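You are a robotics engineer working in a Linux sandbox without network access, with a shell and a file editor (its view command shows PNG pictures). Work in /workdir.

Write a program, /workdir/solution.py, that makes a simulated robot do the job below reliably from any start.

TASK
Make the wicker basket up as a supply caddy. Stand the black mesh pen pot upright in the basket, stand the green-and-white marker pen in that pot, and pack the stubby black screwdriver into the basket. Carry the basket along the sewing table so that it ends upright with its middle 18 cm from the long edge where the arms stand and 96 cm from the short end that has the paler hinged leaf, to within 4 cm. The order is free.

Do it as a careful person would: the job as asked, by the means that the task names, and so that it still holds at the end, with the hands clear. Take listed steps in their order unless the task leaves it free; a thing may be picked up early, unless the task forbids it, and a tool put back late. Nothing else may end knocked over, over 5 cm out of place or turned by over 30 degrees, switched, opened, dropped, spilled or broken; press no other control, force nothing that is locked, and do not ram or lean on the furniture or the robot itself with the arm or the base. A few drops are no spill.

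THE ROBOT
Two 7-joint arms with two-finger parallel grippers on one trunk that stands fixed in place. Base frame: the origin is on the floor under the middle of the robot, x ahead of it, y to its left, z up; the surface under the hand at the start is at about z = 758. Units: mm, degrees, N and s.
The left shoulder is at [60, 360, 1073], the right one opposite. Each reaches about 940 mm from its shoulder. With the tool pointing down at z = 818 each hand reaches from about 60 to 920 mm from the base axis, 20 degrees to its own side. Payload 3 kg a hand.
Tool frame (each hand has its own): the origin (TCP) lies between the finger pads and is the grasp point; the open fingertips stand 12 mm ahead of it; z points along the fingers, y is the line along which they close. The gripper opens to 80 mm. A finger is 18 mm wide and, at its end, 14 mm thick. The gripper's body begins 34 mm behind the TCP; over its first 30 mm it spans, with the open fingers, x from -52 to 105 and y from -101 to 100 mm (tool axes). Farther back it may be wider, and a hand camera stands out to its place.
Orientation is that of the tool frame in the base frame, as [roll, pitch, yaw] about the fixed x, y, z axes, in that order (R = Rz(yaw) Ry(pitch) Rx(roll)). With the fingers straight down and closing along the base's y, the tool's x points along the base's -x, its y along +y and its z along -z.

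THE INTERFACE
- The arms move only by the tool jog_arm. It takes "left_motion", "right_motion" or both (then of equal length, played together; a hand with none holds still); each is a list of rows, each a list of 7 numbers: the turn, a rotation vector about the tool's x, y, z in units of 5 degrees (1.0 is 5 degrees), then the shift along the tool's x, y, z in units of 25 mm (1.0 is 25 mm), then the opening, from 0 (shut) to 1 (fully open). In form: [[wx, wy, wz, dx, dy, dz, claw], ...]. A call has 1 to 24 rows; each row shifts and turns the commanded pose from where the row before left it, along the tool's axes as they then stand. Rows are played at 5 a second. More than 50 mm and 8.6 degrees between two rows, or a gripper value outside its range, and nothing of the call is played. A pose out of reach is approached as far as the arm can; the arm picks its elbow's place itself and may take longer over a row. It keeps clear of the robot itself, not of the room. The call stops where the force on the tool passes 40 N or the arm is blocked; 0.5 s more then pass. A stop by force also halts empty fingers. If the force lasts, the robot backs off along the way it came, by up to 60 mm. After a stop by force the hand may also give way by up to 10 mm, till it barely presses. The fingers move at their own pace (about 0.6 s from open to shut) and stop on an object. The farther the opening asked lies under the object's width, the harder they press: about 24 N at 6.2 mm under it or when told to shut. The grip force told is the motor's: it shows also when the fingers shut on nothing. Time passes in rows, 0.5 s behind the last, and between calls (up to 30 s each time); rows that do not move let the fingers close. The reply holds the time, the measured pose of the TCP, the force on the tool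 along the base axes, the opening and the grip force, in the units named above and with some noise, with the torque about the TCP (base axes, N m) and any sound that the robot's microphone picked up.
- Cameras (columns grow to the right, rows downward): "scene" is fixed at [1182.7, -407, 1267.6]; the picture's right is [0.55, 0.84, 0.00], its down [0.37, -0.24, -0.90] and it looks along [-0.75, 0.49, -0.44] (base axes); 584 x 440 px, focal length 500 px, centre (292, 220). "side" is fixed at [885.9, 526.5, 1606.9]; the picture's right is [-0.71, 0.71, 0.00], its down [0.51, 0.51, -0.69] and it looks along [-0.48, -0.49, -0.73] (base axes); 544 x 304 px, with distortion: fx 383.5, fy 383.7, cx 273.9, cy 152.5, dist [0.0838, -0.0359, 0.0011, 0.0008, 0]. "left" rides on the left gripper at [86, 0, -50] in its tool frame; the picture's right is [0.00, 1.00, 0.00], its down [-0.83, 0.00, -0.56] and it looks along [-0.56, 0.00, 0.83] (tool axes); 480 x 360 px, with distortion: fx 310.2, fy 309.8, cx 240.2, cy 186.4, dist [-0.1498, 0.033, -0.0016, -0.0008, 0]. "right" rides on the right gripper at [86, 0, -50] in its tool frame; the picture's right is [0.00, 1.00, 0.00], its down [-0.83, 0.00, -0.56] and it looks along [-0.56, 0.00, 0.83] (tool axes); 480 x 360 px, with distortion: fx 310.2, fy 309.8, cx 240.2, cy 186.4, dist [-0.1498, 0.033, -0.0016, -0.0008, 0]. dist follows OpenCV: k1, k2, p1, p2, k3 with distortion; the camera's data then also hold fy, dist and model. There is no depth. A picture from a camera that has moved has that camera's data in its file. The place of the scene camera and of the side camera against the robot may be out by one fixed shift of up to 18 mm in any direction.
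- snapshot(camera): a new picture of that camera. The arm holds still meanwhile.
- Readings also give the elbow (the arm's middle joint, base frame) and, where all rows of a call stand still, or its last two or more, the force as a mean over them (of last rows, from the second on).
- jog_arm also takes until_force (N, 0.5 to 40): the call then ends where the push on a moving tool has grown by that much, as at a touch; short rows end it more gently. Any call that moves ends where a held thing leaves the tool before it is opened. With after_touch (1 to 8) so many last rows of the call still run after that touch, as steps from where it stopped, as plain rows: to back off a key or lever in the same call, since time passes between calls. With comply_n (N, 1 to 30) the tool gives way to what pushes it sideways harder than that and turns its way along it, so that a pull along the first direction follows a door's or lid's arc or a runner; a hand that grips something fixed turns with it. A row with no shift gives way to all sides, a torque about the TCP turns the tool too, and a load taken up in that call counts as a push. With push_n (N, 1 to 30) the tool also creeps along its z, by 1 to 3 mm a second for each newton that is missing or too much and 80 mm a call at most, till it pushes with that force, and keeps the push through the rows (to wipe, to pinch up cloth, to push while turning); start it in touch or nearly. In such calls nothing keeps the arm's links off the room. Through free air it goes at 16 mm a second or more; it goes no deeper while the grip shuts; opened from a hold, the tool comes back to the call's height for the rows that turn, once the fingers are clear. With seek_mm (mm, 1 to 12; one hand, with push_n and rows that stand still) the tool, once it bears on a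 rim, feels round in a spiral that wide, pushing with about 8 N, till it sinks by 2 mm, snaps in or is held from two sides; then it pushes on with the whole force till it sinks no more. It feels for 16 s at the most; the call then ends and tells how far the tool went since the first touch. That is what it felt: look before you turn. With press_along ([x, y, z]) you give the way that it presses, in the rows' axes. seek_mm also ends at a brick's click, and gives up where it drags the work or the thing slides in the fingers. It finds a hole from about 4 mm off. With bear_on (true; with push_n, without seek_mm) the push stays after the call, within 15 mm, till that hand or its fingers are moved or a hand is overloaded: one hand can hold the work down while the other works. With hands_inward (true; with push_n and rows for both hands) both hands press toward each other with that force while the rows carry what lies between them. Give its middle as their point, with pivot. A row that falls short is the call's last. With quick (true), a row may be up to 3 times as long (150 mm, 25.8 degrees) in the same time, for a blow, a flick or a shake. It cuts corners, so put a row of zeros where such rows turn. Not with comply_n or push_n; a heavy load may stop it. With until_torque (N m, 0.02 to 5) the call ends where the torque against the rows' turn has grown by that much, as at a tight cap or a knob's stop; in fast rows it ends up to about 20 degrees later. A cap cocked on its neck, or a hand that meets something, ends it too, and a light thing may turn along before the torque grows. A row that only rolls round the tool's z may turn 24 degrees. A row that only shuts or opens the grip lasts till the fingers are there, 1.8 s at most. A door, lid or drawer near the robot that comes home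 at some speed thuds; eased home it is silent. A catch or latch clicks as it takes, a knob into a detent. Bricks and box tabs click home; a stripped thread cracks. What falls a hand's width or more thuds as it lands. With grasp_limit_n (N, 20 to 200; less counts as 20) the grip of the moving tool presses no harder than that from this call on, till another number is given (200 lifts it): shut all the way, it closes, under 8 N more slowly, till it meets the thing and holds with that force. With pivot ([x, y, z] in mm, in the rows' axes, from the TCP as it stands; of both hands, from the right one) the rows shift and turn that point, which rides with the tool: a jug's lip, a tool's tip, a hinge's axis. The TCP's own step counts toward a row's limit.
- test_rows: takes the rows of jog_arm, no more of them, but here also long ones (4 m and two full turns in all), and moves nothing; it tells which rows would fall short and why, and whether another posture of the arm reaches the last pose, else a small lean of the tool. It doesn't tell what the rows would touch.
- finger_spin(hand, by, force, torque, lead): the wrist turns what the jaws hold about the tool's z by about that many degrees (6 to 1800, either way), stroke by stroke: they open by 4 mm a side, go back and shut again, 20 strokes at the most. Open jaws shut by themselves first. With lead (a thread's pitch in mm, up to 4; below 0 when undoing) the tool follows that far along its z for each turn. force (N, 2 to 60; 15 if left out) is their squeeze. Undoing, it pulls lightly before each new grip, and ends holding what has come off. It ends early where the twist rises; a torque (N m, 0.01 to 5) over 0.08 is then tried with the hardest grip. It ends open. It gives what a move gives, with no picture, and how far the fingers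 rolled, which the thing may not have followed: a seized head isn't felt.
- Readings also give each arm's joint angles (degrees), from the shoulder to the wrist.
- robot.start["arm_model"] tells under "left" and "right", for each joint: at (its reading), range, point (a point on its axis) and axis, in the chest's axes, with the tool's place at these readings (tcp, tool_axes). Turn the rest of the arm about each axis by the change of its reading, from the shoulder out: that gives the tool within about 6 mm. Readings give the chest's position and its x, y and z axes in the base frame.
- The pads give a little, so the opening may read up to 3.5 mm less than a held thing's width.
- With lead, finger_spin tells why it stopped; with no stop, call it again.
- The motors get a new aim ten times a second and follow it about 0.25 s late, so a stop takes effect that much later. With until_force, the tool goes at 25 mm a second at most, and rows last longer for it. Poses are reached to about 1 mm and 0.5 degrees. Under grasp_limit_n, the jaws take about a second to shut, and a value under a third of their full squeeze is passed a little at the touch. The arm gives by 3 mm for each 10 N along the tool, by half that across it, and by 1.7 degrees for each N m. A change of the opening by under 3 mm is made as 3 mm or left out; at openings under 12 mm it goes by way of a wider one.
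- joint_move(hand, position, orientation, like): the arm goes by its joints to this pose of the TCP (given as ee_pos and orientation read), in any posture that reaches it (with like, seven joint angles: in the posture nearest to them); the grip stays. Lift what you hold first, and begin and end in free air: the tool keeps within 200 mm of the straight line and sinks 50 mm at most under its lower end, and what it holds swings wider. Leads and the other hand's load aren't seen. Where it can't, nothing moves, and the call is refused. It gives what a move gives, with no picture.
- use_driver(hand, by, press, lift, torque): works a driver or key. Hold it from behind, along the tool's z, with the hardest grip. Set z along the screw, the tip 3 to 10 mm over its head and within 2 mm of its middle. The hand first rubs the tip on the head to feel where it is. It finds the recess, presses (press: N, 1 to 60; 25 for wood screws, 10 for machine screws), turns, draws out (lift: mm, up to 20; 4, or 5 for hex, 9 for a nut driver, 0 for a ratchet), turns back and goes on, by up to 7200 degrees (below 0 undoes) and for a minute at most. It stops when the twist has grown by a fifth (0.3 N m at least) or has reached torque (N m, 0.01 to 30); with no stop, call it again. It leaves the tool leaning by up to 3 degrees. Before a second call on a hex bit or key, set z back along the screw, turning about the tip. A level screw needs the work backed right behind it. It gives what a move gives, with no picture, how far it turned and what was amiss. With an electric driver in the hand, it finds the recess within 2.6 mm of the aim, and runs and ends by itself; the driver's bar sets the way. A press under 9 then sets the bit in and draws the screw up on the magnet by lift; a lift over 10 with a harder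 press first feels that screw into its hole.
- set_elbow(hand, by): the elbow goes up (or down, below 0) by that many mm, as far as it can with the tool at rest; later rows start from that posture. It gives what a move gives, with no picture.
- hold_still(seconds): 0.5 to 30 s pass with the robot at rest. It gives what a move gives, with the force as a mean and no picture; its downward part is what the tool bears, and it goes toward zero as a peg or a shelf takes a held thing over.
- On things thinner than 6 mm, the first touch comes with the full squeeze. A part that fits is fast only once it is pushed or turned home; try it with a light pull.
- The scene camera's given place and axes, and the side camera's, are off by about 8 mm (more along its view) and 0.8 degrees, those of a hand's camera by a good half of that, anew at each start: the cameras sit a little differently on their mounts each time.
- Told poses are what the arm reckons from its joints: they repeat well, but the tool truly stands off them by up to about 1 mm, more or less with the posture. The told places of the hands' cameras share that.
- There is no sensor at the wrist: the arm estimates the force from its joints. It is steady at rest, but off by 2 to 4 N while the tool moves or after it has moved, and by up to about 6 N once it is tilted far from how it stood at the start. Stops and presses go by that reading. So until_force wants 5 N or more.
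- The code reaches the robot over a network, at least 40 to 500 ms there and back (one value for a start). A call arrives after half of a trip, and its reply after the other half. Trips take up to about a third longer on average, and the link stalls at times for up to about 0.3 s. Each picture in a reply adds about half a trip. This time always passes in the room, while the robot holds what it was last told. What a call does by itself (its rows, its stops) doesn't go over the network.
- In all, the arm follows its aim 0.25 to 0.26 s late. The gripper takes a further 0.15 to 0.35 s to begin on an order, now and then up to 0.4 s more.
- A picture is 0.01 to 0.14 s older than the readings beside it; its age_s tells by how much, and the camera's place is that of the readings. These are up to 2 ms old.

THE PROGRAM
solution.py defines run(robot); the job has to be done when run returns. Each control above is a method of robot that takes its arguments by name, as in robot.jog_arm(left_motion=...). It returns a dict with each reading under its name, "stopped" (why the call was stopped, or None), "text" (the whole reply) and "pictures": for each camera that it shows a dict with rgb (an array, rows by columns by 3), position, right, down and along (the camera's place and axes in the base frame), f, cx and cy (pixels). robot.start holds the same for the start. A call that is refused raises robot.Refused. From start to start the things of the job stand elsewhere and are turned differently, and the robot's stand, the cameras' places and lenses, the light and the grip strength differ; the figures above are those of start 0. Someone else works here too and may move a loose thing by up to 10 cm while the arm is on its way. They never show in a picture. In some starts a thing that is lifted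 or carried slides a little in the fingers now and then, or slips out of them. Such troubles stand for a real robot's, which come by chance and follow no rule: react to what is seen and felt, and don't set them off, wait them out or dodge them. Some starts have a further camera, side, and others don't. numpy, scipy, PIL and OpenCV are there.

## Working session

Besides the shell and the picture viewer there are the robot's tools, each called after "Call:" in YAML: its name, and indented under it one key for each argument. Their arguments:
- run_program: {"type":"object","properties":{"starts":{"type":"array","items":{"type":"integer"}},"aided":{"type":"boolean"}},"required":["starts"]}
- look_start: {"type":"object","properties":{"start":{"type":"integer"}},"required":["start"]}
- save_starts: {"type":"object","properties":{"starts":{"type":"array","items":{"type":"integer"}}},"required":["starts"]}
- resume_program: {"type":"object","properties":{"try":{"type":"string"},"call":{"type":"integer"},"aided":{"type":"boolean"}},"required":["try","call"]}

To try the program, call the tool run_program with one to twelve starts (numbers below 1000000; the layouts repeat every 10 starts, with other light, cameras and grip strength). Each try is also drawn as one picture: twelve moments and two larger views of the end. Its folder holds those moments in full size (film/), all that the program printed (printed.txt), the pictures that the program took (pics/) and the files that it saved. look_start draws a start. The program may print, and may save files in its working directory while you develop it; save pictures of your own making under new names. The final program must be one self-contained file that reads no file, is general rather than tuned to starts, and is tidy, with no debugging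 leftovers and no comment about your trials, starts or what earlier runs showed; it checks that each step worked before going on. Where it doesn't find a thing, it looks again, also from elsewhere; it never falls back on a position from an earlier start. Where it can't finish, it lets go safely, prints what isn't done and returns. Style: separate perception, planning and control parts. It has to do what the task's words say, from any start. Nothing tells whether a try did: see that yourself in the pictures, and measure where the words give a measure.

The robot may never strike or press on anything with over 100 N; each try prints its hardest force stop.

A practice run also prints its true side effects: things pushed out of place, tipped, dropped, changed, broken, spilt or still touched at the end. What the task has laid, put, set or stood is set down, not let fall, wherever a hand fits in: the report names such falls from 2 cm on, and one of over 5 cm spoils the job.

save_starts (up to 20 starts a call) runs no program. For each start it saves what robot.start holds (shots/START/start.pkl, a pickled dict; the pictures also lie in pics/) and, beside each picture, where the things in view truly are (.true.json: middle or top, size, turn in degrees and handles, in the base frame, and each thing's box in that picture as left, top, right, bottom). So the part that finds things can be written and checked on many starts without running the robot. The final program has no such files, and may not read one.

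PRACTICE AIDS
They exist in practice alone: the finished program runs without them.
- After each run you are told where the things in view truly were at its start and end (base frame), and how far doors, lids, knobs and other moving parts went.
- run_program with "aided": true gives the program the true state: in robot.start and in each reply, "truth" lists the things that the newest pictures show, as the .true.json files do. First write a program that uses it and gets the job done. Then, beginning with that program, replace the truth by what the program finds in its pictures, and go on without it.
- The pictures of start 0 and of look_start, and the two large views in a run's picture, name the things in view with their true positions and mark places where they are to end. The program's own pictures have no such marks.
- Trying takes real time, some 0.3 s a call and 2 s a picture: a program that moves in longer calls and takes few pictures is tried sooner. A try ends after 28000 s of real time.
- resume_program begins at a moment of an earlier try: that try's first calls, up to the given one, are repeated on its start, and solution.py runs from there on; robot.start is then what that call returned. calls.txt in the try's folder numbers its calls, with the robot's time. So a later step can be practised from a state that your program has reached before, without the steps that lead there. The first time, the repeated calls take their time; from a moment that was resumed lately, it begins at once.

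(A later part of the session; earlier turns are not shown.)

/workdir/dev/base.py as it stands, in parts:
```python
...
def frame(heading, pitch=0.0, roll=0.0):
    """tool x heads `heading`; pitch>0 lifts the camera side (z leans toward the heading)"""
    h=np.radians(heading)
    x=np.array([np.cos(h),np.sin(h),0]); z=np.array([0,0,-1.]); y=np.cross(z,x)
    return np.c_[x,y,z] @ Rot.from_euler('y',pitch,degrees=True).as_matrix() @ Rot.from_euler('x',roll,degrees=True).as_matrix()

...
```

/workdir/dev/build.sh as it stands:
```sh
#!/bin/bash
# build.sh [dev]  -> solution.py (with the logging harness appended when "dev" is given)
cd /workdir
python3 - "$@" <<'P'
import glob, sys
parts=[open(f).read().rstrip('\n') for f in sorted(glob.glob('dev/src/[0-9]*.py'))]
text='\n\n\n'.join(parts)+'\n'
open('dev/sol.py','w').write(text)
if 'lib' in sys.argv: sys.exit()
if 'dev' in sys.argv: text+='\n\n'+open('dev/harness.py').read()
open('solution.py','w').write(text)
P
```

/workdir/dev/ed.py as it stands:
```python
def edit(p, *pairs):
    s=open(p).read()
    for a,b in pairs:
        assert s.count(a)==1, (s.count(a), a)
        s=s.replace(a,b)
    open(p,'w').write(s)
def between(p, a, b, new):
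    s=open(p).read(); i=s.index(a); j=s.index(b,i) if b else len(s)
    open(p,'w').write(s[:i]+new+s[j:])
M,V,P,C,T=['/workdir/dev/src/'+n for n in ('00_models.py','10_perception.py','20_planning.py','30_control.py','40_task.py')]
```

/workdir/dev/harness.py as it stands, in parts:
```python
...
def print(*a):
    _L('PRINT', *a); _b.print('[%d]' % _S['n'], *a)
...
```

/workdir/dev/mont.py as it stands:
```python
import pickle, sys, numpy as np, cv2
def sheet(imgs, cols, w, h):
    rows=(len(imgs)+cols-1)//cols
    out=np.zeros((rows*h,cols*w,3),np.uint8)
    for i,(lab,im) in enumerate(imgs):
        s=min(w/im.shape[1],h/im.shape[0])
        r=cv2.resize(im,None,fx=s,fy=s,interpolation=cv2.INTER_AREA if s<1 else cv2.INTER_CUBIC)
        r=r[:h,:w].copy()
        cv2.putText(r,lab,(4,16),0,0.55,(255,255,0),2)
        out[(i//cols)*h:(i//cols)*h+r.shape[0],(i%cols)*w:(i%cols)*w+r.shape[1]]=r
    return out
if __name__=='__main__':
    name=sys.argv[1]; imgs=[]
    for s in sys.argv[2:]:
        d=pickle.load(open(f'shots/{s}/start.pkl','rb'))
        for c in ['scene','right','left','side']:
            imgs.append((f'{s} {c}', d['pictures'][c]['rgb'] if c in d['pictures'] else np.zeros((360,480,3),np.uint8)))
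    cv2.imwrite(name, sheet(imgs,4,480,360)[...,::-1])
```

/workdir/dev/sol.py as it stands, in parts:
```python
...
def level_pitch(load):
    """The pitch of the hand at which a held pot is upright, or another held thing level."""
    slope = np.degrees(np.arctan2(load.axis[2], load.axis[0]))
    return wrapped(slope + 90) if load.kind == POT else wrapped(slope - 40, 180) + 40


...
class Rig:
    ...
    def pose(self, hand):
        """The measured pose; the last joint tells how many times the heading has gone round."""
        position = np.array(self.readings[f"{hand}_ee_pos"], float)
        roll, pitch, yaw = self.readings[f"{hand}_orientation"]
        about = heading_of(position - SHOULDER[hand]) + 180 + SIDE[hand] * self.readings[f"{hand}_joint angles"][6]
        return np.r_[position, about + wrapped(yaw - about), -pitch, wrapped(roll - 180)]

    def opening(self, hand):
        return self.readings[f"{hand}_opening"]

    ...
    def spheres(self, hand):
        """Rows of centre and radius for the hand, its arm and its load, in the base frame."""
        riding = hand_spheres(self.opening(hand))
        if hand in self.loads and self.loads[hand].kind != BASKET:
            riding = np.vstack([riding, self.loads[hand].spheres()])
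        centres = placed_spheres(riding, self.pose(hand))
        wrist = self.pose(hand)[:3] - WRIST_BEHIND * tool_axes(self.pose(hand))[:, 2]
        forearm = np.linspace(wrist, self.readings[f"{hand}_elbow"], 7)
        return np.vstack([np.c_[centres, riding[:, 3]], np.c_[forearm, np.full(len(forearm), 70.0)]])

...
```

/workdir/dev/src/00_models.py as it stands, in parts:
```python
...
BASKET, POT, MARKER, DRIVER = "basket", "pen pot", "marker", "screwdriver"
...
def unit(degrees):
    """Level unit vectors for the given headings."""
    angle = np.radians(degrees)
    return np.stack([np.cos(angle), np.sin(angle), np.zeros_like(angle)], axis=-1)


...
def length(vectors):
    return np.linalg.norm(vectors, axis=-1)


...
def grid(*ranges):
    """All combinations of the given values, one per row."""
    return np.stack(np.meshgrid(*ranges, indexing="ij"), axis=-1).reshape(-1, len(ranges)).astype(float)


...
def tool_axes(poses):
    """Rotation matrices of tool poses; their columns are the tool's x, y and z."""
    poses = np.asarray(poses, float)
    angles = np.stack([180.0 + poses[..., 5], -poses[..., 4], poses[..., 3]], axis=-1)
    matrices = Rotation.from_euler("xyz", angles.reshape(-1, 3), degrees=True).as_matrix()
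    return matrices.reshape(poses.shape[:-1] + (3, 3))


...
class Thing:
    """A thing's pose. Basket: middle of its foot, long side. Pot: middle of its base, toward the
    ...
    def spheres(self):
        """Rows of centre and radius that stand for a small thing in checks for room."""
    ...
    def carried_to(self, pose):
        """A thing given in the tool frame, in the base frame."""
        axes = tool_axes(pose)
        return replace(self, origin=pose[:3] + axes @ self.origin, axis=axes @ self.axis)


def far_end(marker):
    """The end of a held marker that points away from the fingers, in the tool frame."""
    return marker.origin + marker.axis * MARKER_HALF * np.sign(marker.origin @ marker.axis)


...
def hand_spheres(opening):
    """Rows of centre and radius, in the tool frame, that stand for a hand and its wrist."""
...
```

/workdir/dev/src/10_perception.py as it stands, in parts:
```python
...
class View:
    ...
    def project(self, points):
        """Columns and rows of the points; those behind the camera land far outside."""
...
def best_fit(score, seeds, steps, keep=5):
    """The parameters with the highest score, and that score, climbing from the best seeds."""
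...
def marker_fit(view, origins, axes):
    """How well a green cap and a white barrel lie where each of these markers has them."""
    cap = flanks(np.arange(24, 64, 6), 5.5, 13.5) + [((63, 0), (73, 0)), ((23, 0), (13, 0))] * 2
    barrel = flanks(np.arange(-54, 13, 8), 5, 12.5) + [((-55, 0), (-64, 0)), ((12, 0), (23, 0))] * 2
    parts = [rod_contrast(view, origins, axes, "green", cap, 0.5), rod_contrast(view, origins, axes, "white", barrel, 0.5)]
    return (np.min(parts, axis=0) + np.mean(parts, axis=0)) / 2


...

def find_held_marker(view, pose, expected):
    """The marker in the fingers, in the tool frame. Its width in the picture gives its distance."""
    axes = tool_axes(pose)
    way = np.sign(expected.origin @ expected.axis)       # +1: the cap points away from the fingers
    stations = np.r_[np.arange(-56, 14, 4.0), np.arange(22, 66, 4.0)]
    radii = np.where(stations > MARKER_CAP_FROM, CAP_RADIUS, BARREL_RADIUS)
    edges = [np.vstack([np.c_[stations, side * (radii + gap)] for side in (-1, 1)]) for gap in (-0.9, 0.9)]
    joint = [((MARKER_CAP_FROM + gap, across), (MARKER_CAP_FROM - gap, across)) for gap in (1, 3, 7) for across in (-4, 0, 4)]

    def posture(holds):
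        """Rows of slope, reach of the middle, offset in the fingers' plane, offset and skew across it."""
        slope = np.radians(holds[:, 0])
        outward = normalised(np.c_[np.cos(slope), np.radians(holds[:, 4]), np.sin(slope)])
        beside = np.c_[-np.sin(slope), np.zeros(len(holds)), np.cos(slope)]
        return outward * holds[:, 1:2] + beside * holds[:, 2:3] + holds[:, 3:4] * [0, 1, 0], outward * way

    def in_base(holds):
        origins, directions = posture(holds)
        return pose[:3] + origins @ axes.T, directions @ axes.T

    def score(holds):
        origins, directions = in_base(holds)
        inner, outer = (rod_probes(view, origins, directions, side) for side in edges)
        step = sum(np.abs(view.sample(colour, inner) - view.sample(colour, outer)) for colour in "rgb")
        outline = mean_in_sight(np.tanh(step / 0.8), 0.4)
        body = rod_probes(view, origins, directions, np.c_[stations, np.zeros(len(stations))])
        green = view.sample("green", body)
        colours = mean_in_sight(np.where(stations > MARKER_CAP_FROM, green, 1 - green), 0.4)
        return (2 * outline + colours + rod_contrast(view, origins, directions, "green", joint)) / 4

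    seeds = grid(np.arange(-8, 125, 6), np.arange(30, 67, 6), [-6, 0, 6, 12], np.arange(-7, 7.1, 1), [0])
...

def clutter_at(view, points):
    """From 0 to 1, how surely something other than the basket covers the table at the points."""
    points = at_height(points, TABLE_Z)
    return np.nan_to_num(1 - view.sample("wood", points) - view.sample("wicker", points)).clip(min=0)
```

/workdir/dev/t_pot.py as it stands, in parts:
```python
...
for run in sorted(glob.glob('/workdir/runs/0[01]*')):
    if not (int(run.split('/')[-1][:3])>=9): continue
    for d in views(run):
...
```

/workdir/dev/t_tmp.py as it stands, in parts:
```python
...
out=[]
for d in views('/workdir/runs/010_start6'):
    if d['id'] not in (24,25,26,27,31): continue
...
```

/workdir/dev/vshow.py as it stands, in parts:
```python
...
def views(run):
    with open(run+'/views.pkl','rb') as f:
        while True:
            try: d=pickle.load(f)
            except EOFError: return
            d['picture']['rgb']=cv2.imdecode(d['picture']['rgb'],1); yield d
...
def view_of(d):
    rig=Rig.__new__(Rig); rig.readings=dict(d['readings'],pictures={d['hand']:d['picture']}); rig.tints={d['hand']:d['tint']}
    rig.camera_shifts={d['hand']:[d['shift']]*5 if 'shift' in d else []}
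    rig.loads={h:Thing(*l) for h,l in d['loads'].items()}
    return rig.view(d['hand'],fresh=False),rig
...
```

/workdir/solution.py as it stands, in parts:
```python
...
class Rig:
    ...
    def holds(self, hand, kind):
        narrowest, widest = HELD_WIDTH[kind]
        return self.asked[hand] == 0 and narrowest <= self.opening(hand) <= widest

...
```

```bash
cd /workdir; sed -i "s/if not (int(run.split('\/')\[-1\]\[:3\])>=9): continue/if int(run.split('\/')[-1][:3]) not in (11,): continue/" dev/t_pot.py; (OMP_NUM_THREADS=1 python3 dev/t_pot.py > dev/t_pot.out 2>&1 &) ; python3 dev/t_plan.py 0 4 | cut -c1-170; for r in runs/010* runs/011*; do grep -h find_held $r/log.txt | sed "s/^/${r##*start} /; s/find_held_marker//; s/marker score/sc/; s/  */ /g" | cut -c1-170; done
```

```text
== 0 {'bas': (array([660., 100.]), -90), 'pen': (array([518., 365.]), 0), 'mar': (array([ 718., -133.]), 12), 'scr': (array([ 681., -213.]), -87)}
  screwd right [ 681. -216.  775.  273.   20.    0.] room 19 reach 126 -> [655.  74. 783. 360.  20.   0.] room 15/22 reach 60 at [26. -8.] 0.2s
  pen po left [518. 403. 838. 180.   0.   0.] room 22 reach 115 -> [660. 186. 846. 180.   0.   0.] room 22/18 reach 94 at [-48.   0.] 0.5s
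  room [ 0. 60.  0.] 1.4s
  marker left [ 672. -143.  775.   12.   37.    0.] room 25 reach 50 -> [661. 209. 888. 240. -45.   0.] room 22/20 reach 22 at [-51.   1.] 2.2s
  carry [('left', array([-154.,  -50.]), array([180.,   0.,   8.]), 20), ('right', array([154.,  50.]), array([180.,   0.,  -8.]), 25)] 15
== 4 {'bas': (array([660.,  50.]), -90), 'pen': (array([693., 449.]), 0), 'mar': (array([ 658., -384.]), -142), 'scr': (array([ 741., -185.]), 19)}
  room [ 0. 60.  0.] 4.5s
  screwd right [ 744. -184.  775.  379.   20.    0.] room 24 reach 15 -> [655.  84. 783. 360.  20.   0.] room 15/22 reach 60 at [26. -8.] 4.6s
  pen po left [693. 487. 838. 180.   0.   0.] room 22 reach 121 -> [660. 196. 846. 180.   0.   0.] room 22/18 reach 95 at [-48.   0.] 0.3s
  marker right [ 695. -355.  775.  218.   37.    0.] room 25 reach 37 -> [660. 159. 888. 255. -45.   0.] room 39/20 reach 96 at [-51.   1.] 0.9s
  carry [('left', array([-154.,  -50.]), array([180.,   0.,   8.]), 20), ('right', array([154.,  50.]), array([180.,   0.,  -8.]), 25)] 15
0 96 190.3 v25 slope 42 (37) o [33.6 0. 40.3] ([31.8 -0.2 35. ]) sc 0.97 at [ 722.8 -129.9 887.9] hd 13 el -5 ERR [ 5.8 3.1 -4.1] -0 (tilt 1) 1.1s
3 106 204.9 v28 slope 32 (37) o [28.1 0. 33.5] ([32.7 0.2 35.5]) sc 0.97 at [ 836.1 -208.2 890.1] hd -159 el -5 ERR [-3.9 -1.2 -0.9] -0 (tilt 0) 1.1s
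5 103 178.3 v30 slope 31 (37) o [38.4 0. 34. ] ([32.5 -0.5 35.2]) sc 0.98 at [ 683.6 -346.4 896.5] hd -5 el 6 ERR [ 5.6 -0.4 3.5] -1 (tilt 1) 1.2s
6 72 132.8 v20 slope 49 (37) o [34.1 0. 45.6] ([33.1 0.2 35.4]) sc 0.93 at [ 514.5 -162.6 885.1] hd 36 el -12 ERR [ 4.5 4.4 -6.9] -1 (tilt 0) 1.1s
10 100 193.2 v26 slope 58 (37) o [38.2 0. 41.8] ([32.9 -0.3 34.8]) sc 0.95 at [ 363. 561.3 1055.6] hd -180 el -58 ERR [-6. -1.7 -7.4] 1 (tilt 37) 1.2s
10 105 203.3 v28 slope 30 (58) o [36.9 0. 33.4] ([38.2 0. 41.8]) sc 0.96 at [629.3 199.2 947. ] hd 30 el -54 ERR [ 2.3 4.2 -1. ] 2 (tilt 61) 1.1s
10 108 205.5 v30 slope 36 (30) o [38.2 0. 31.2] ([36.9 0. 33.4]) sc 0.96 at [628. 197.9 974.1] hd 30 el -59 ERR [5. 4.9 1.1] 2 (tilt 61) 1.1s
10 113 211.8 v32 slope 30 (36) o [36.5 0. 34.6] ([38.2 0. 31.2]) sc 0.87 at [609.8 188.5 932.3] hd 30 el -69 ERR [ 1.8 3.5 -2.7] 4 (tilt 76) 1.1s
11 75 164.3 v21 slope 43 (37) o [37.5 0. 37.9] ([32.8 0. 35.4]) sc 0.96 at [ 589.8 -493.7 893.2] hd -105 el -5 ERR [ 0.8 -6.7 1.2] 1 (tilt 1) 1.0s
11 81 177.3 v23 slope 31 (43) o [38.1 0. 32.4] ([37.5 0. 37.9]) sc 0.93 at [640.5 68.2 942.4] hd -105 el -70 ERR [ 1.5 -6.8 -0.6] 4 (tilt 76) 1.0s
11 84 180.2 v25 slope 31 (31) o [37.5 0. 34.8] ([38.1 0. 32.4]) sc 0.92 at [643.3 74.7 965.6] hd -105 el -70 ERR [ 2.3 -4.3 -2.4] 3 (tilt 76) 1.0s
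11 89 188.1 v27 slope 34 (31) o [38.2 0. 34.5] ([37.5 0. 34.8]) sc 0.92 at [642.5 71.9 938.3] hd -105 el -85 ERR [ 2.5 -5.1 -2.7] 21 (tilt 88) 1.1s
12 75 156.0 v21 slope 32 (37) o [37.4 0. 30.8] ([32.3 -0.4 35.2]) sc 0.97 at [ 534.6 -375.2 898.5] hd -113 el 6 ERR [-0.4 -3.2 6.5] 1 (tilt 0) 1.4s
12 80 167.1 v23 slope 33 (32) o [36.2 0. 32. ] ([37.4 0. 30.8]) sc 0.96 at [719.8 17. 938.8] hd 166 el -83 ERR [-5.2 0. -3.2] 7 (tilt 87) 1.3s
13 72 139.3 v21 slope 29 (37) o [29. 0. 31.3] ([31.9 -0. 34.3]) sc 0.96 at [ 834.7 -207.4 892.4] hd -160 el -8 ERR [-4.3 -1.4 0.4] 0 (tilt 1) 0.9s
13 78 150.6 v23 slope 33 (29) o [29.3 0. 30.2] ([29. 0. 31.3]) sc 0.80 at [668. 192.2 939.3] hd 80 el 86 ERR [-2. -1.8 4.3] -5 (tilt 85) 1.1s
14 98 201.2 v27 slope 30 (37) o [36.7 0. 34.9] ([32.4 -0.1 35.5]) sc 0.94 at [ 656.1 -390.3 894.5] hd -141 el 7 ERR [-0.9 -4.3 3.5] 2 (tilt 1) 1.0s
14 104 213.7 v29 slope 46 (30) o [35.2 0. 44.9] ([36.7 0. 34.9]) sc 0.85 at [667.4 177.3 933.9] hd 74 el -82 ERR [ 4.4 4.3 -8.1] 61 (tilt 89) 1.3s
14 107 216.6 v31 slope 41 (46) o [34. 0. 47.1] ([35.2 0. 44.9]) sc 0.86 at [669. 183.1 958.2] hd 78 el -88 ERR [ 4. 7.1 -8.8] 53 (tilt 89) 1.3s
14 112 224.5 v33 slope 28 (41) o [36.2 0. 38.5] ([34. 0. 47.1]) sc 0.88 at [665.7 161.4 944.4] hd -120 el -69 ERR [ 1.7 -2.6 -4.6] 5 (tilt 78) 1.3s
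14 115 227.3 v35 slope 30 (28) o [37.1 0. 35.7] ([36.2 0. 38.5]) sc 0.87 at [665.1 161.8 969.6] hd -120 el -71 ERR [ 0.1 -4.2 -3.4] 5 (tilt 78) 1.1s
14 120 234.9 v37 slope 41 (30) o [33.6 0. 47.1] ([37.1 0. 35.7]) sc 0.84 at [668.6 180.3 934.6] hd 70 el -87 ERR [ 4.6 7.3 -8.4] 49 (tilt 89) 1.1s
14 123 237.6 v39 slope 42 (41) o [34.4 0. 44.7] ([33.6 0. 47.1]) sc 0.85 at [668.4 180.2 959.6] hd 74 el -86 ERR [ 4.4 4.2 -8.4] 40 (tilt 89) 1.3s
14 128 245.5 v41 slope 31 (42) o [37. 0. 35.8] ([34.4 0. 44.7]) sc 0.88 at [666.1 160.5 944.4] hd -120 el -71 ERR [ 0.1 -4.5 -2.6] 4 (tilt 77) 1.0s
14 157 298.3 v47 slope 31 (37) o [29.7 0. 31.9] ([31.8 0. 35. ]) sc 0.97 at [ 620.7 -253.7 893.7] hd -180 el -6 ERR [-2.3 0.3 0.7] 0 (tilt 0) 0.9s
14 162 309.5 v49 slope 26 (31) o [25.5 0. 34.5] ([29.7 0. 31.9]) sc 0.87 at [665.3 175. 940. ] hd 75 el 77 ERR [1.3 3. 3. ] 13 (tilt 88) 1.1s
15 70 141.3 v21 slope 39 (37) o [34.2 0. 27.6] ([32.3 0.2 35. ]) sc 0.96 at [ 598.7 -360. 899.3] hd -6 el 2 ERR [ 2.7 -1. 7.3] 1 (tilt 1) 1.1s
15 76 154.4 v23 slope 25 (39) o [30.1 0. 30.3] ([34.2 0. 27.6]) sc 0.95 at [657.2 187.1 939.4] hd 60 el 67 ERR [ 0.2 -0.9 5.4] 5 (tilt 80) 0.8s
15 79 157.0 v25 slope 23 (25) o [28.1 0. 32.1] ([30.1 0. 30.3]) sc 0.95 at [659.9 190.9 964.6] hd 60 el 66 ERR [0.9 0.9 5.6] 5 (tilt 80) 1.2s
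15 84 164.8 v27 slope 27 (23) o [31.3 0. 28.8] ([28.1 0. 32.1]) sc 0.95 at [657.2 186.8 936.6] hd 61 el 82 ERR [-1.8 -4.2 4.6] -12 (tilt 92) 1.1s
15 109 211.4 v33 slope 36 (37) o [38.5 0. 30.8] ([32.4 0.2 34.8]) sc 0.97 at [ 626.3 -151.4 898.8] hd 0 el 1 ERR [1.3 0.6 6.8] -1 (tilt 0) 1.1s
15 114 223.3 v35 slope 40 (36) o [37.9 0. 36.9] ([38.5 0. 30.8]) sc 0.95 at [658.1 189.8 934.5] hd -122 el -86 ERR [-0.9 -2.2 -4.5] -9 (tilt 83) 1.2s
15 117 226.2 v37 slope 39 (40) o [37.9 0. 37.4] ([37.9 0. 36.9]) sc 0.95 at [660.6 192.7 959.6] hd -121 el -86 ERR [-0.4 -1.3 -4.4] -7 (tilt 83) 1.0s
15 122 233.5 v39 slope 37 (39) o [37. 0. 37.7] ([37.9 0. 37.4]) sc 0.96 at [655.7 186.8 938.4] hd -120 el -80 ERR [-0.3 -1.2 -4.6] -4 (tilt 80) 1.2s
17 72 128.8 v21 slope 32 (37) o [29.5 0. 32.1] ([32. -0.1 35.1]) sc 0.95 at [ 622.5 -348.5 892.4] hd 147 el -5 ERR [-2.5 2.5 1.4] 0 (tilt 0) 1.1s
17 78 139.5 v23 slope 32 (32) o [29.6 0. 31.6] ([29.5 0. 32.1]) sc 0.94 at [594.3 204.8 938.7] hd 102 el 83 ERR [ 1.3 -1.2 3.7] 21 (tilt 87) 1.0s
18 109 188.7 v33 slope 46 (37) o [33.5 0. 28.8] ([32.1 -1. 34.8]) sc 0.96 at [ 588.3 -368.6 897.1] hd 94 el 9 ERR [-0.7 4.4 5.1] -0 (tilt 1) 1.1s
18 114 198.0 v35 slope 34 (46) o [28. 0. 36.3] ([33.5 0. 28.8]) sc 0.93 at [646.4 81.6 936.6] hd 120 el 71 ERR [-2.6 3.6 3.6] -2 (tilt 73) 1.1s
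19 117 205.3 v30 slope 26 (37) o [28.7 0. 32.2] ([31.9 0.3 35.8]) sc 0.99 at [ 536.2 -288.8 892.7] hd -119 el -10 ERR [-2.8 -2.8 0.7] 1 (tilt 107) 1.0s
19 123 217.8 v32 slope 31 (26) o [33.5 0. 33.9] ([28.7 0. 32.2]) sc 0.89 at [615.3 86.4 933.7] hd 75 el 87 ERR [-0.7 -2.6 3.7] -4 (tilt 88) 1.1s
```

```bash
cd /workdir; python3 dev/vshow.py 011_start14:28,30,32 011_start15:22,24,34 011_start10:27 011_start11:22 011_start12:22 011_start13:22 011_start18:34 011_start19:31
```

```text
(no output)
```

View /workdir/dev/m.png

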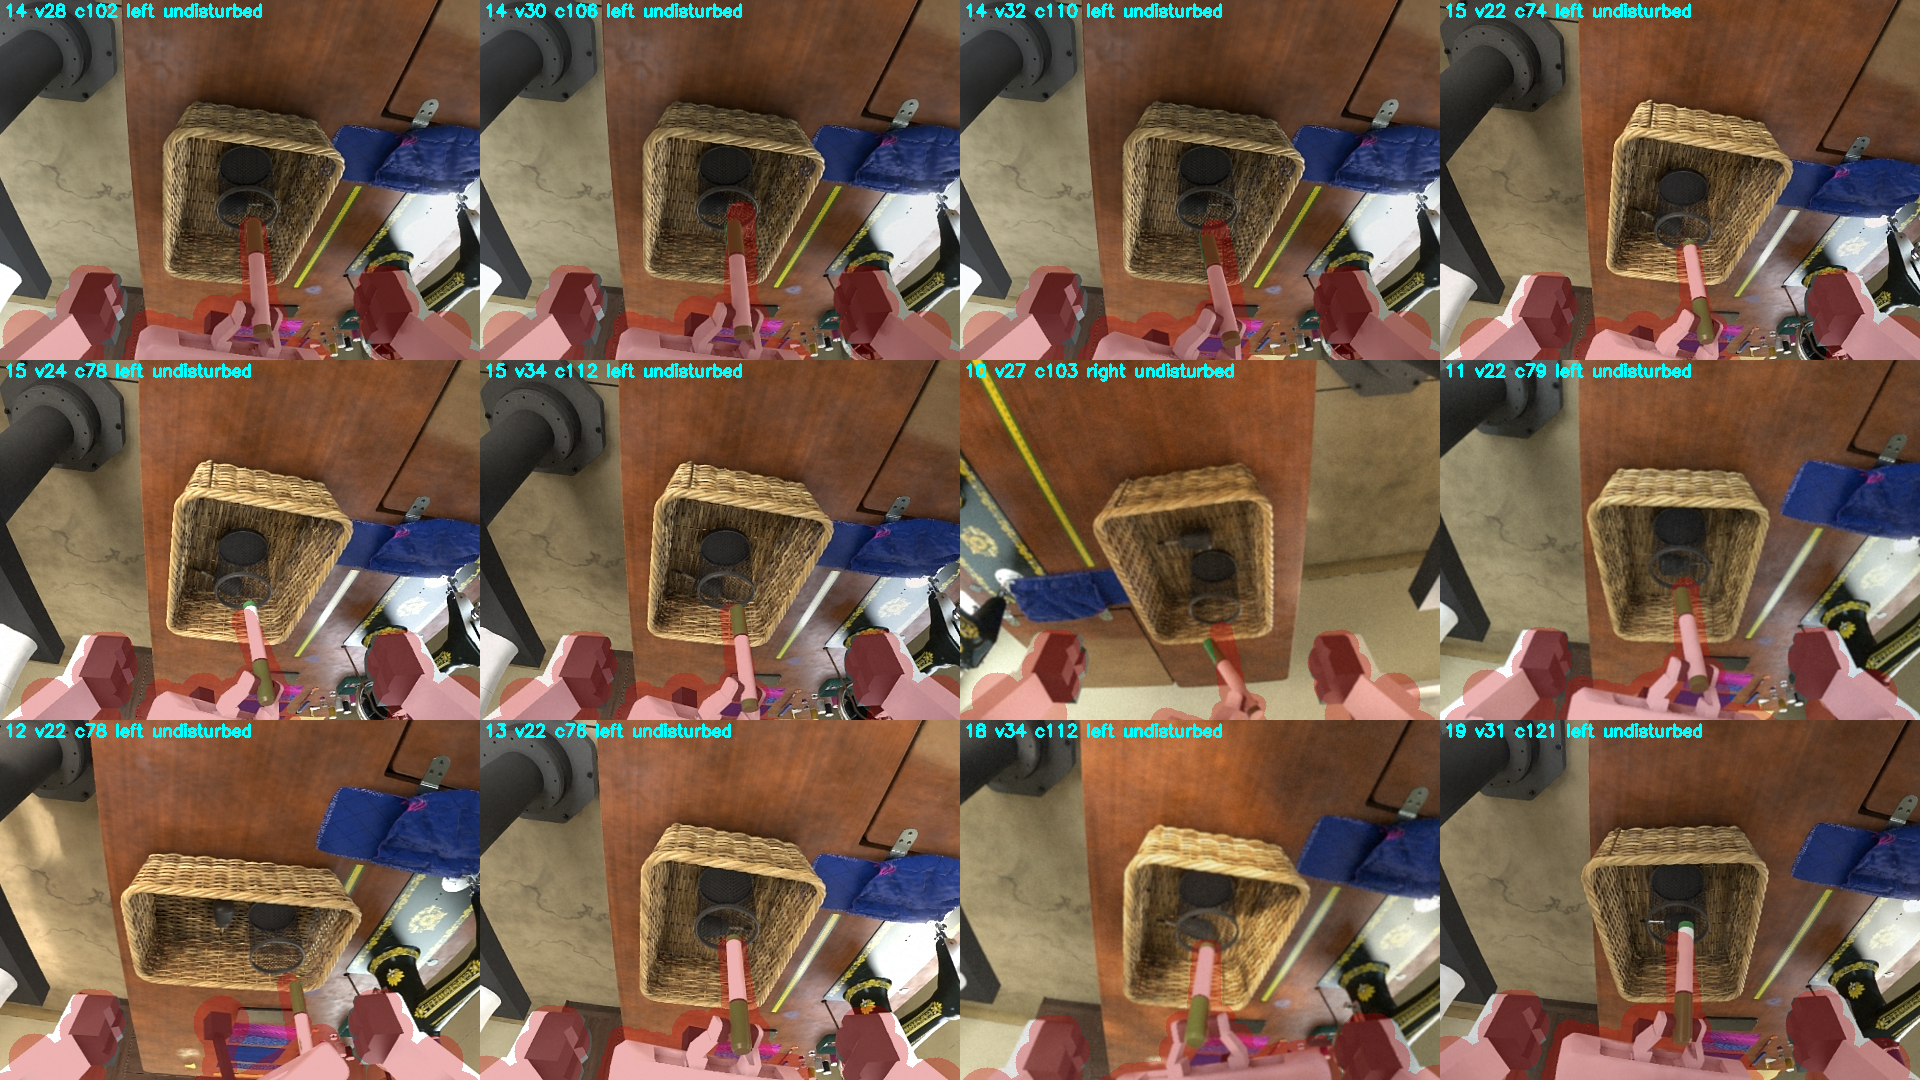

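```bash
cd /workdir/dev; cat t_pot.out; python3 - <<'E'
from ed import *
between(V,"def find_held_marker","def clutter_at",'''def find_held_marker(view, pose, expected):
    """The marker in the fingers of a hand at this pose, in its tool frame; it may have swung or slid."""
    way = np.sign(expected.origin @ expected.axis)       # +1: the cap points away from the fingers
    pinched = expected.origin - expected.axis * (expected.origin @ expected.axis)

    def posture(holds):
        """Rows of the slope in the plane of the pads, and the reach of the marker's middle."""
        outward = unit(holds[:, 0])[:, [0, 2, 1]]
        return pinched + outward * holds[:, 1:2], outward * way

    def score(holds):
        origins, directions = posture(holds)
        origins, directions = pose[:3] + origins @ tool_axes(pose).T, directions @ tool_axes(pose).T
        change = length(posture(holds)[0] - expected.origin)
        return marker_fit(view, origins + aside * holds[:, 2:], directions) - 0.004 * change.clip(max=15)

    aside = tool_axes(pose)[:, 1]
    hold, quality = best_fit(score, grid(np.arange(-10, 135, 3), np.arange(25, 70, 4), [-5, 0, 5]), [2, 2, 1])
    origins, directions = posture(hold[None])
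    return Thing(MARKER, origins[0], directions[0], quality)


''')
edit(C,("""        \"\"\"Rows of centre and radius for the hand, its arm and its load, in the base frame.\"\"\"
        riding = hand_spheres(self.opening(hand))
        if hand in self.loads and self.loads[hand].kind != BASKET:
            riding = np.vstack([riding, self.loads[hand].spheres()])
""","""        \"\"\"Rows of centre and radius for the hand and its forearm, in the base frame.\"\"\"
        riding = hand_spheres(self.opening(hand))
"""))
E
./build.sh lib; cat > t_held.py <<'E'
from t_views import *
out=[]
for run in sorted(glob.glob('/workdir/runs/01[01]*')):
    exp=None
    for d in views(run):
        l=[(h,Thing(*x)) for h,x in d['loads'].items() if x[0]==MARKER]
        if not l: exp=None; continue
        h,load=l[0]
        exp=exp or load
        if d['hand']==h: continue
        v,rig=view_of(d); pose=rig.pose(h)
        if d['readings'][h+'_ee_pos'][2]<950: continue
        f=find_held_marker(v,pose,exp); t=d['truth']['marker pen']
        tc=(np.array(t['centre'])-pose[:3])@tool_axes(pose)
        print(run[-2:],d['id'],'%.2f'%f.score,'slope %.0f (%.0f)'%(level_pitch(f),level_pitch(exp)),'fit',f.origin,'exp',exp.origin,'true',tc,'d far %.0f'%length(far_end(f)-far_end(exp)), 'tilt',t['tilt'], 'fit tilt %.0f exp %.0f'%tuple(np.degrees(np.arcsin(abs(x.carried_to(pose).axis[2]))) for x in (f,exp)))
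E
python3 t_held.py
```

```text
t0 26 -0.00 slope 37 (37) fit [31.9  0.1 34.9] exp [31.8 -0.2 35. ] true [30.3  1.3 34.6] d far 1 tilt 37 fit tilt 37 exp 37
t0 27 0.94 slope 36 (37) fit [36.5  0.1 37. ] exp [31.8 -0.2 35. ] true [29.6  1.5 34.1] d far 6 tilt 69 fit tilt 68 exp 69
t0 28 0.96 slope 38 (37) fit [32.   0.1 35.6] exp [31.8 -0.2 35. ] true [29.9  1.2 33.9] d far 1 tilt 68 fit tilt 69 exp 68
t3 30 0.81 slope 32 (37) fit [43.1  0.1 37.6] exp [32.7  0.2 35.5] true [32.5  0.1 34.9] d far 14 tilt 87 fit tilt 83 exp 87
t3 31 0.85 slope 36 (37) fit [40.5  0.1 40.1] exp [32.7  0.2 35.5] true [32.   0.1 35.3] d far 9 tilt 87 fit tilt 86 exp 87
t5 32 0.98 slope 38 (37) fit [32.8 -0.3 37.1] exp [32.5 -0.5 35.2] true [31.9 -0.1 34.1] d far 4 tilt 87 fit tilt 89 exp 87
t5 33 0.97 slope 38 (37) fit [34.  -0.3 38. ] exp [32.5 -0.5 35.2] true [31.9  0.2 34.7] d far 4 tilt 87 fit tilt 89 exp 87
t6 21 -0.00 slope 37 (37) fit [33.1  0.1 35.5] exp [33.1  0.2 35.4] true [33.1  1.  36.1] d far 0 tilt 37 fit tilt 37 exp 37
t6 22 0.74 slope 39 (37) fit [41.2  0.1 44.2] exp [33.1  0.2 35.4] true [31.1  1.1 35.9] d far 13 tilt 71 fit tilt 72 exp 70
t6 23 0.89 slope 39 (37) fit [45.5  0.1 47.2] exp [33.1  0.2 35.4] true [30.7  1.  35.6] d far 18 tilt 71 fit tilt 72 exp 70
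10 25 -0.00 slope 37 (37) fit [33.  -0.5 34.7] exp [32.9 -0.3 34.8] true [32.2  1.7 34.4] d far 0 tilt 37 fit tilt 37 exp 37
10 27 0.87 slope 36 (37) fit [42.5 -0.5 40. ] exp [32.9 -0.3 34.8] true [32.5  2.  34.3] d far 11 tilt 61 fit tilt 59 exp 61
10 29 0.84 slope 36 (37) fit [42.3 -0.5 41.1] exp [32.9 -0.3 34.8] true [32.4  1.8 35. ] d far 11 tilt 61 fit tilt 60 exp 61
10 31 0.94 slope 37 (37) fit [37.9 -0.5 38.2] exp [32.9 -0.3 34.8] true [32.5  2.  35.2] d far 6 tilt 76 fit tilt 75 exp 76
10 33 0.90 slope 37 (37) fit [40.4 -0.5 40.3] exp [32.9 -0.3 34.8] true [32.2  2.1 34.5] d far 9 tilt 76 fit tilt 76 exp 76
11 22 0.93 slope 36 (37) fit [42.3 -0.1 40.7] exp [32.8  0.  35.4] true [33.3  2.7 36.1] d far 11 tilt 76 fit tilt 75 exp 76
11 24 0.92 slope 40 (37) fit [34.2 -0.1 39.3] exp [32.8  0.  35.4] true [33.2  3.3 35.1] d far 6 tilt 76 fit tilt 79 exp 76
11 26 0.93 slope 38 (37) fit [37.2 -0.1 40.3] exp [32.8  0.  35.4] true [33.4  2.8 36. ] d far 7 tilt 88 fit tilt 89 exp 88
11 28 0.90 slope 39 (37) fit [35.2 -0.1 39.6] exp [32.8  0.  35.4] true [33.4  3.7 36.1] d far 6 tilt 88 fit tilt 90 exp 88
12 22 0.70 slope 38 (37) fit [38.1 -0.7 40. ] exp [32.3 -0.4 35.2] true [30.8  1.7 34.3] d far 8 tilt 88 fit tilt 88 exp 88
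12 24 0.59 slope 38 (37) fit [39.7 -0.7 42. ] exp [32.3 -0.4 35.2] true [30.5  1.3 33.9] d far 10 tilt 87 fit tilt 88 exp 87
13 22 0.78 slope 37 (37) fit [37.3  0.1 38.5] exp [31.9 -0.  34.3] true [30.8 -1.5 34.8] d far 7 tilt 85 fit tilt 90 exp 90
13 24 0.72 slope 35 (37) fit [39.   0.1 37.1] exp [31.9 -0.  34.3] true [31.4 -1.5 34.7] d far 9 tilt 85 fit tilt 88 exp 90
14 28 0.98 slope 38 (37) fit [33.9 -0.4 38.1] exp [32.4 -0.1 35.5] true [31.8  2.2 35.5] d far 4 tilt 89 fit tilt 89 exp 89
14 30 0.98 slope 38 (37) fit [33.  -0.4 37.1] exp [32.4 -0.1 35.5] true [32.   2.  35.5] d far 3 tilt 89 fit tilt 90 exp 89
14 32 0.98 slope 38 (37) fit [34.9 -0.4 38. ] exp [32.4 -0.1 35.5] true [32.   2.6 35.3] d far 4 tilt 79 fit tilt 79 exp 79
14 34 0.98 slope 38 (37) fit [34.3 -0.4 37.9] exp [32.4 -0.1 35.5] true [32.2  2.2 35.5] d far 4 tilt 78 fit tilt 79 exp 78
14 36 0.98 slope 37 (37) fit [34.7 -0.4 37. ] exp [32.4 -0.1 35.5] true [31.7  2.7 35.4] d far 3 tilt 90 fit tilt 89 exp 89
14 38 0.98 slope 37 (37) fit [34.5 -0.4 36.9] exp [32.4 -0.1 35.5] true [31.   3.1 35.5] d far 3 tilt 89 fit tilt 89 exp 89
14 40 0.99 slope 38 (37) fit [33.4 -0.4 37.1] exp [32.4 -0.1 35.5] true [31.4  2.1 35.3] d far 3 tilt 77 fit tilt 78 exp 77
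14 48 0.66 slope 38 (37) fit [33.2  0.1 36.5] exp [31.8  0.  35. ] true [30.7  0.7 33.7] d far 2 tilt 88 fit tilt 88 exp 88
14 50 0.70 slope 33 (37) fit [37.8  0.1 35.2] exp [31.8  0.  35. ] true [29.9  0.4 33.9] d far 9 tilt 88 fit tilt 84 exp 87
15 22 0.71 slope 38 (37) fit [36.7  0.3 39.2] exp [32.3  0.2 35. ] true [32.7  0.3 35.1] d far 6 tilt 80 fit tilt 80 exp 80
15 24 0.71 slope 38 (37) fit [35.1  0.3 38.5] exp [32.3  0.2 35. ] true [32.8  0.3 35.4] d far 5 tilt 80 fit tilt 81 exp 80
15 26 0.72 slope 38 (37) fit [35.2  0.3 38. ] exp [32.3  0.2 35. ] true [32.5  0.8 35. ] d far 4 tilt 92 fit tilt 87 exp 88
15 28 0.72 slope 37 (37) fit [36.1  0.3 37.6] exp [32.3  0.2 35. ] true [32.4  0.6 35.1] d far 5 tilt 92 fit tilt 88 exp 88
15 34 0.95 slope 40 (37) fit [32.5  0.2 38.5] exp [32.4  0.2 34.8] true [33.2  0.1 35.9] d far 7 tilt 84 fit tilt 87 exp 84
15 36 0.94 slope 38 (37) fit [39.2  0.2 40.7] exp [32.4  0.2 34.8] true [33.7  0.3 35.3] d far 9 tilt 83 fit tilt 84 exp 83
15 38 0.96 slope 38 (37) fit [35.7  0.2 39.1] exp [32.4  0.2 34.8] true [33.3  0.2 35.5] d far 6 tilt 80 fit tilt 81 exp 80
15 40 0.98 slope 39 (37) fit [33.8  0.2 38.2] exp [32.4  0.2 34.8] true [33.   0.3 35.2] d far 5 tilt 80 fit tilt 82 exp 80
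17 22 0.72 slope 40 (37) fit [32.5 -0.1 39.3] exp [32.  -0.1 35.1] true [32.3  0.6 35.4] d far 8 tilt 87 fit tilt 89 exp 87
17 24 0.73 slope 29 (37) fit [44.5 -0.1 34.3] exp [32.  -0.1 35.1] true [32.3  0.2 34.2] d far 20 tilt 87 fit tilt 79 exp 87
18 34 0.85 slope 35 (37) fit [41.8 -0.8 40.4] exp [32.1 -1.  34.8] true [33.8  0.  36.3] d far 12 tilt 73 fit tilt 72 exp 73
18 36 0.83 slope 35 (37) fit [43.6 -0.8 41. ] exp [32.1 -1.  34.8] true [33.  -0.4 35.8] d far 14 tilt 73 fit tilt 72 exp 73
19 31 0.92 slope 38 (37) fit [41.1  0.1 43. ] exp [31.9  0.3 35.8] true [34.9  0.3 38.7] d far 12 tilt 88 fit tilt 87 exp 87
19 33 0.88 slope 38 (37) fit [41.   0.1 43.6] exp [31.9  0.3 35.8] true [35.  -0.  38.2] d far 12 tilt 88 fit tilt 87 exp 87
```

```bash
cd /workdir/dev; cat t_pot.out; cat > t_h2.py <<'E'
from t_views import *
out=[]
for run,i in (('011_start10',27),('011_start18',34),('011_start17',24),('010_start6',23),('011_start19',31),('010_start3',30)):
    exp=None
    for d in views('/workdir/runs/'+run):
        l=[(h,Thing(*x)) for h,x in d['loads'].items() if x[0]==MARKER]
        if not l: continue
        h,load=l[0]; exp=exp or load
        if d['id']!=i: continue
        v,rig=view_of(d); pose=rig.pose(h); m=exp.carried_to(pose); m=replace(m,origin=np.array(d['truth']['marker pen']['centre']))
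        c,r=v.project(m.origin); c=int(c); r=min(int(r),290)
        for name in ('rgb','green','white'):
            im=d['picture']['rgb'][...,::-1].copy() if name=='rgb' else np.repeat((np.nan_to_num(v.maps[name],nan=0.3)*255).astype(np.uint8)[...,None],3,2)
            im=cv2.resize(im[r-70:r+70,c-50:c+50],None,fx=3,fy=3)
            for a in (-67.5,18.5,67.5):
                x,y=v.project(m.origin+m.axis*a); cv2.circle(im,(int((x-c+50+.5)*3),int((y-r+70+.5)*3)),3,(0,0,255),-1)
            out.append((name,im))
cv2.imwrite('/workdir/dev/m.png',sheet(out,6,300,420))
E
python3 t_h2.py
```

```text
(no output)
```

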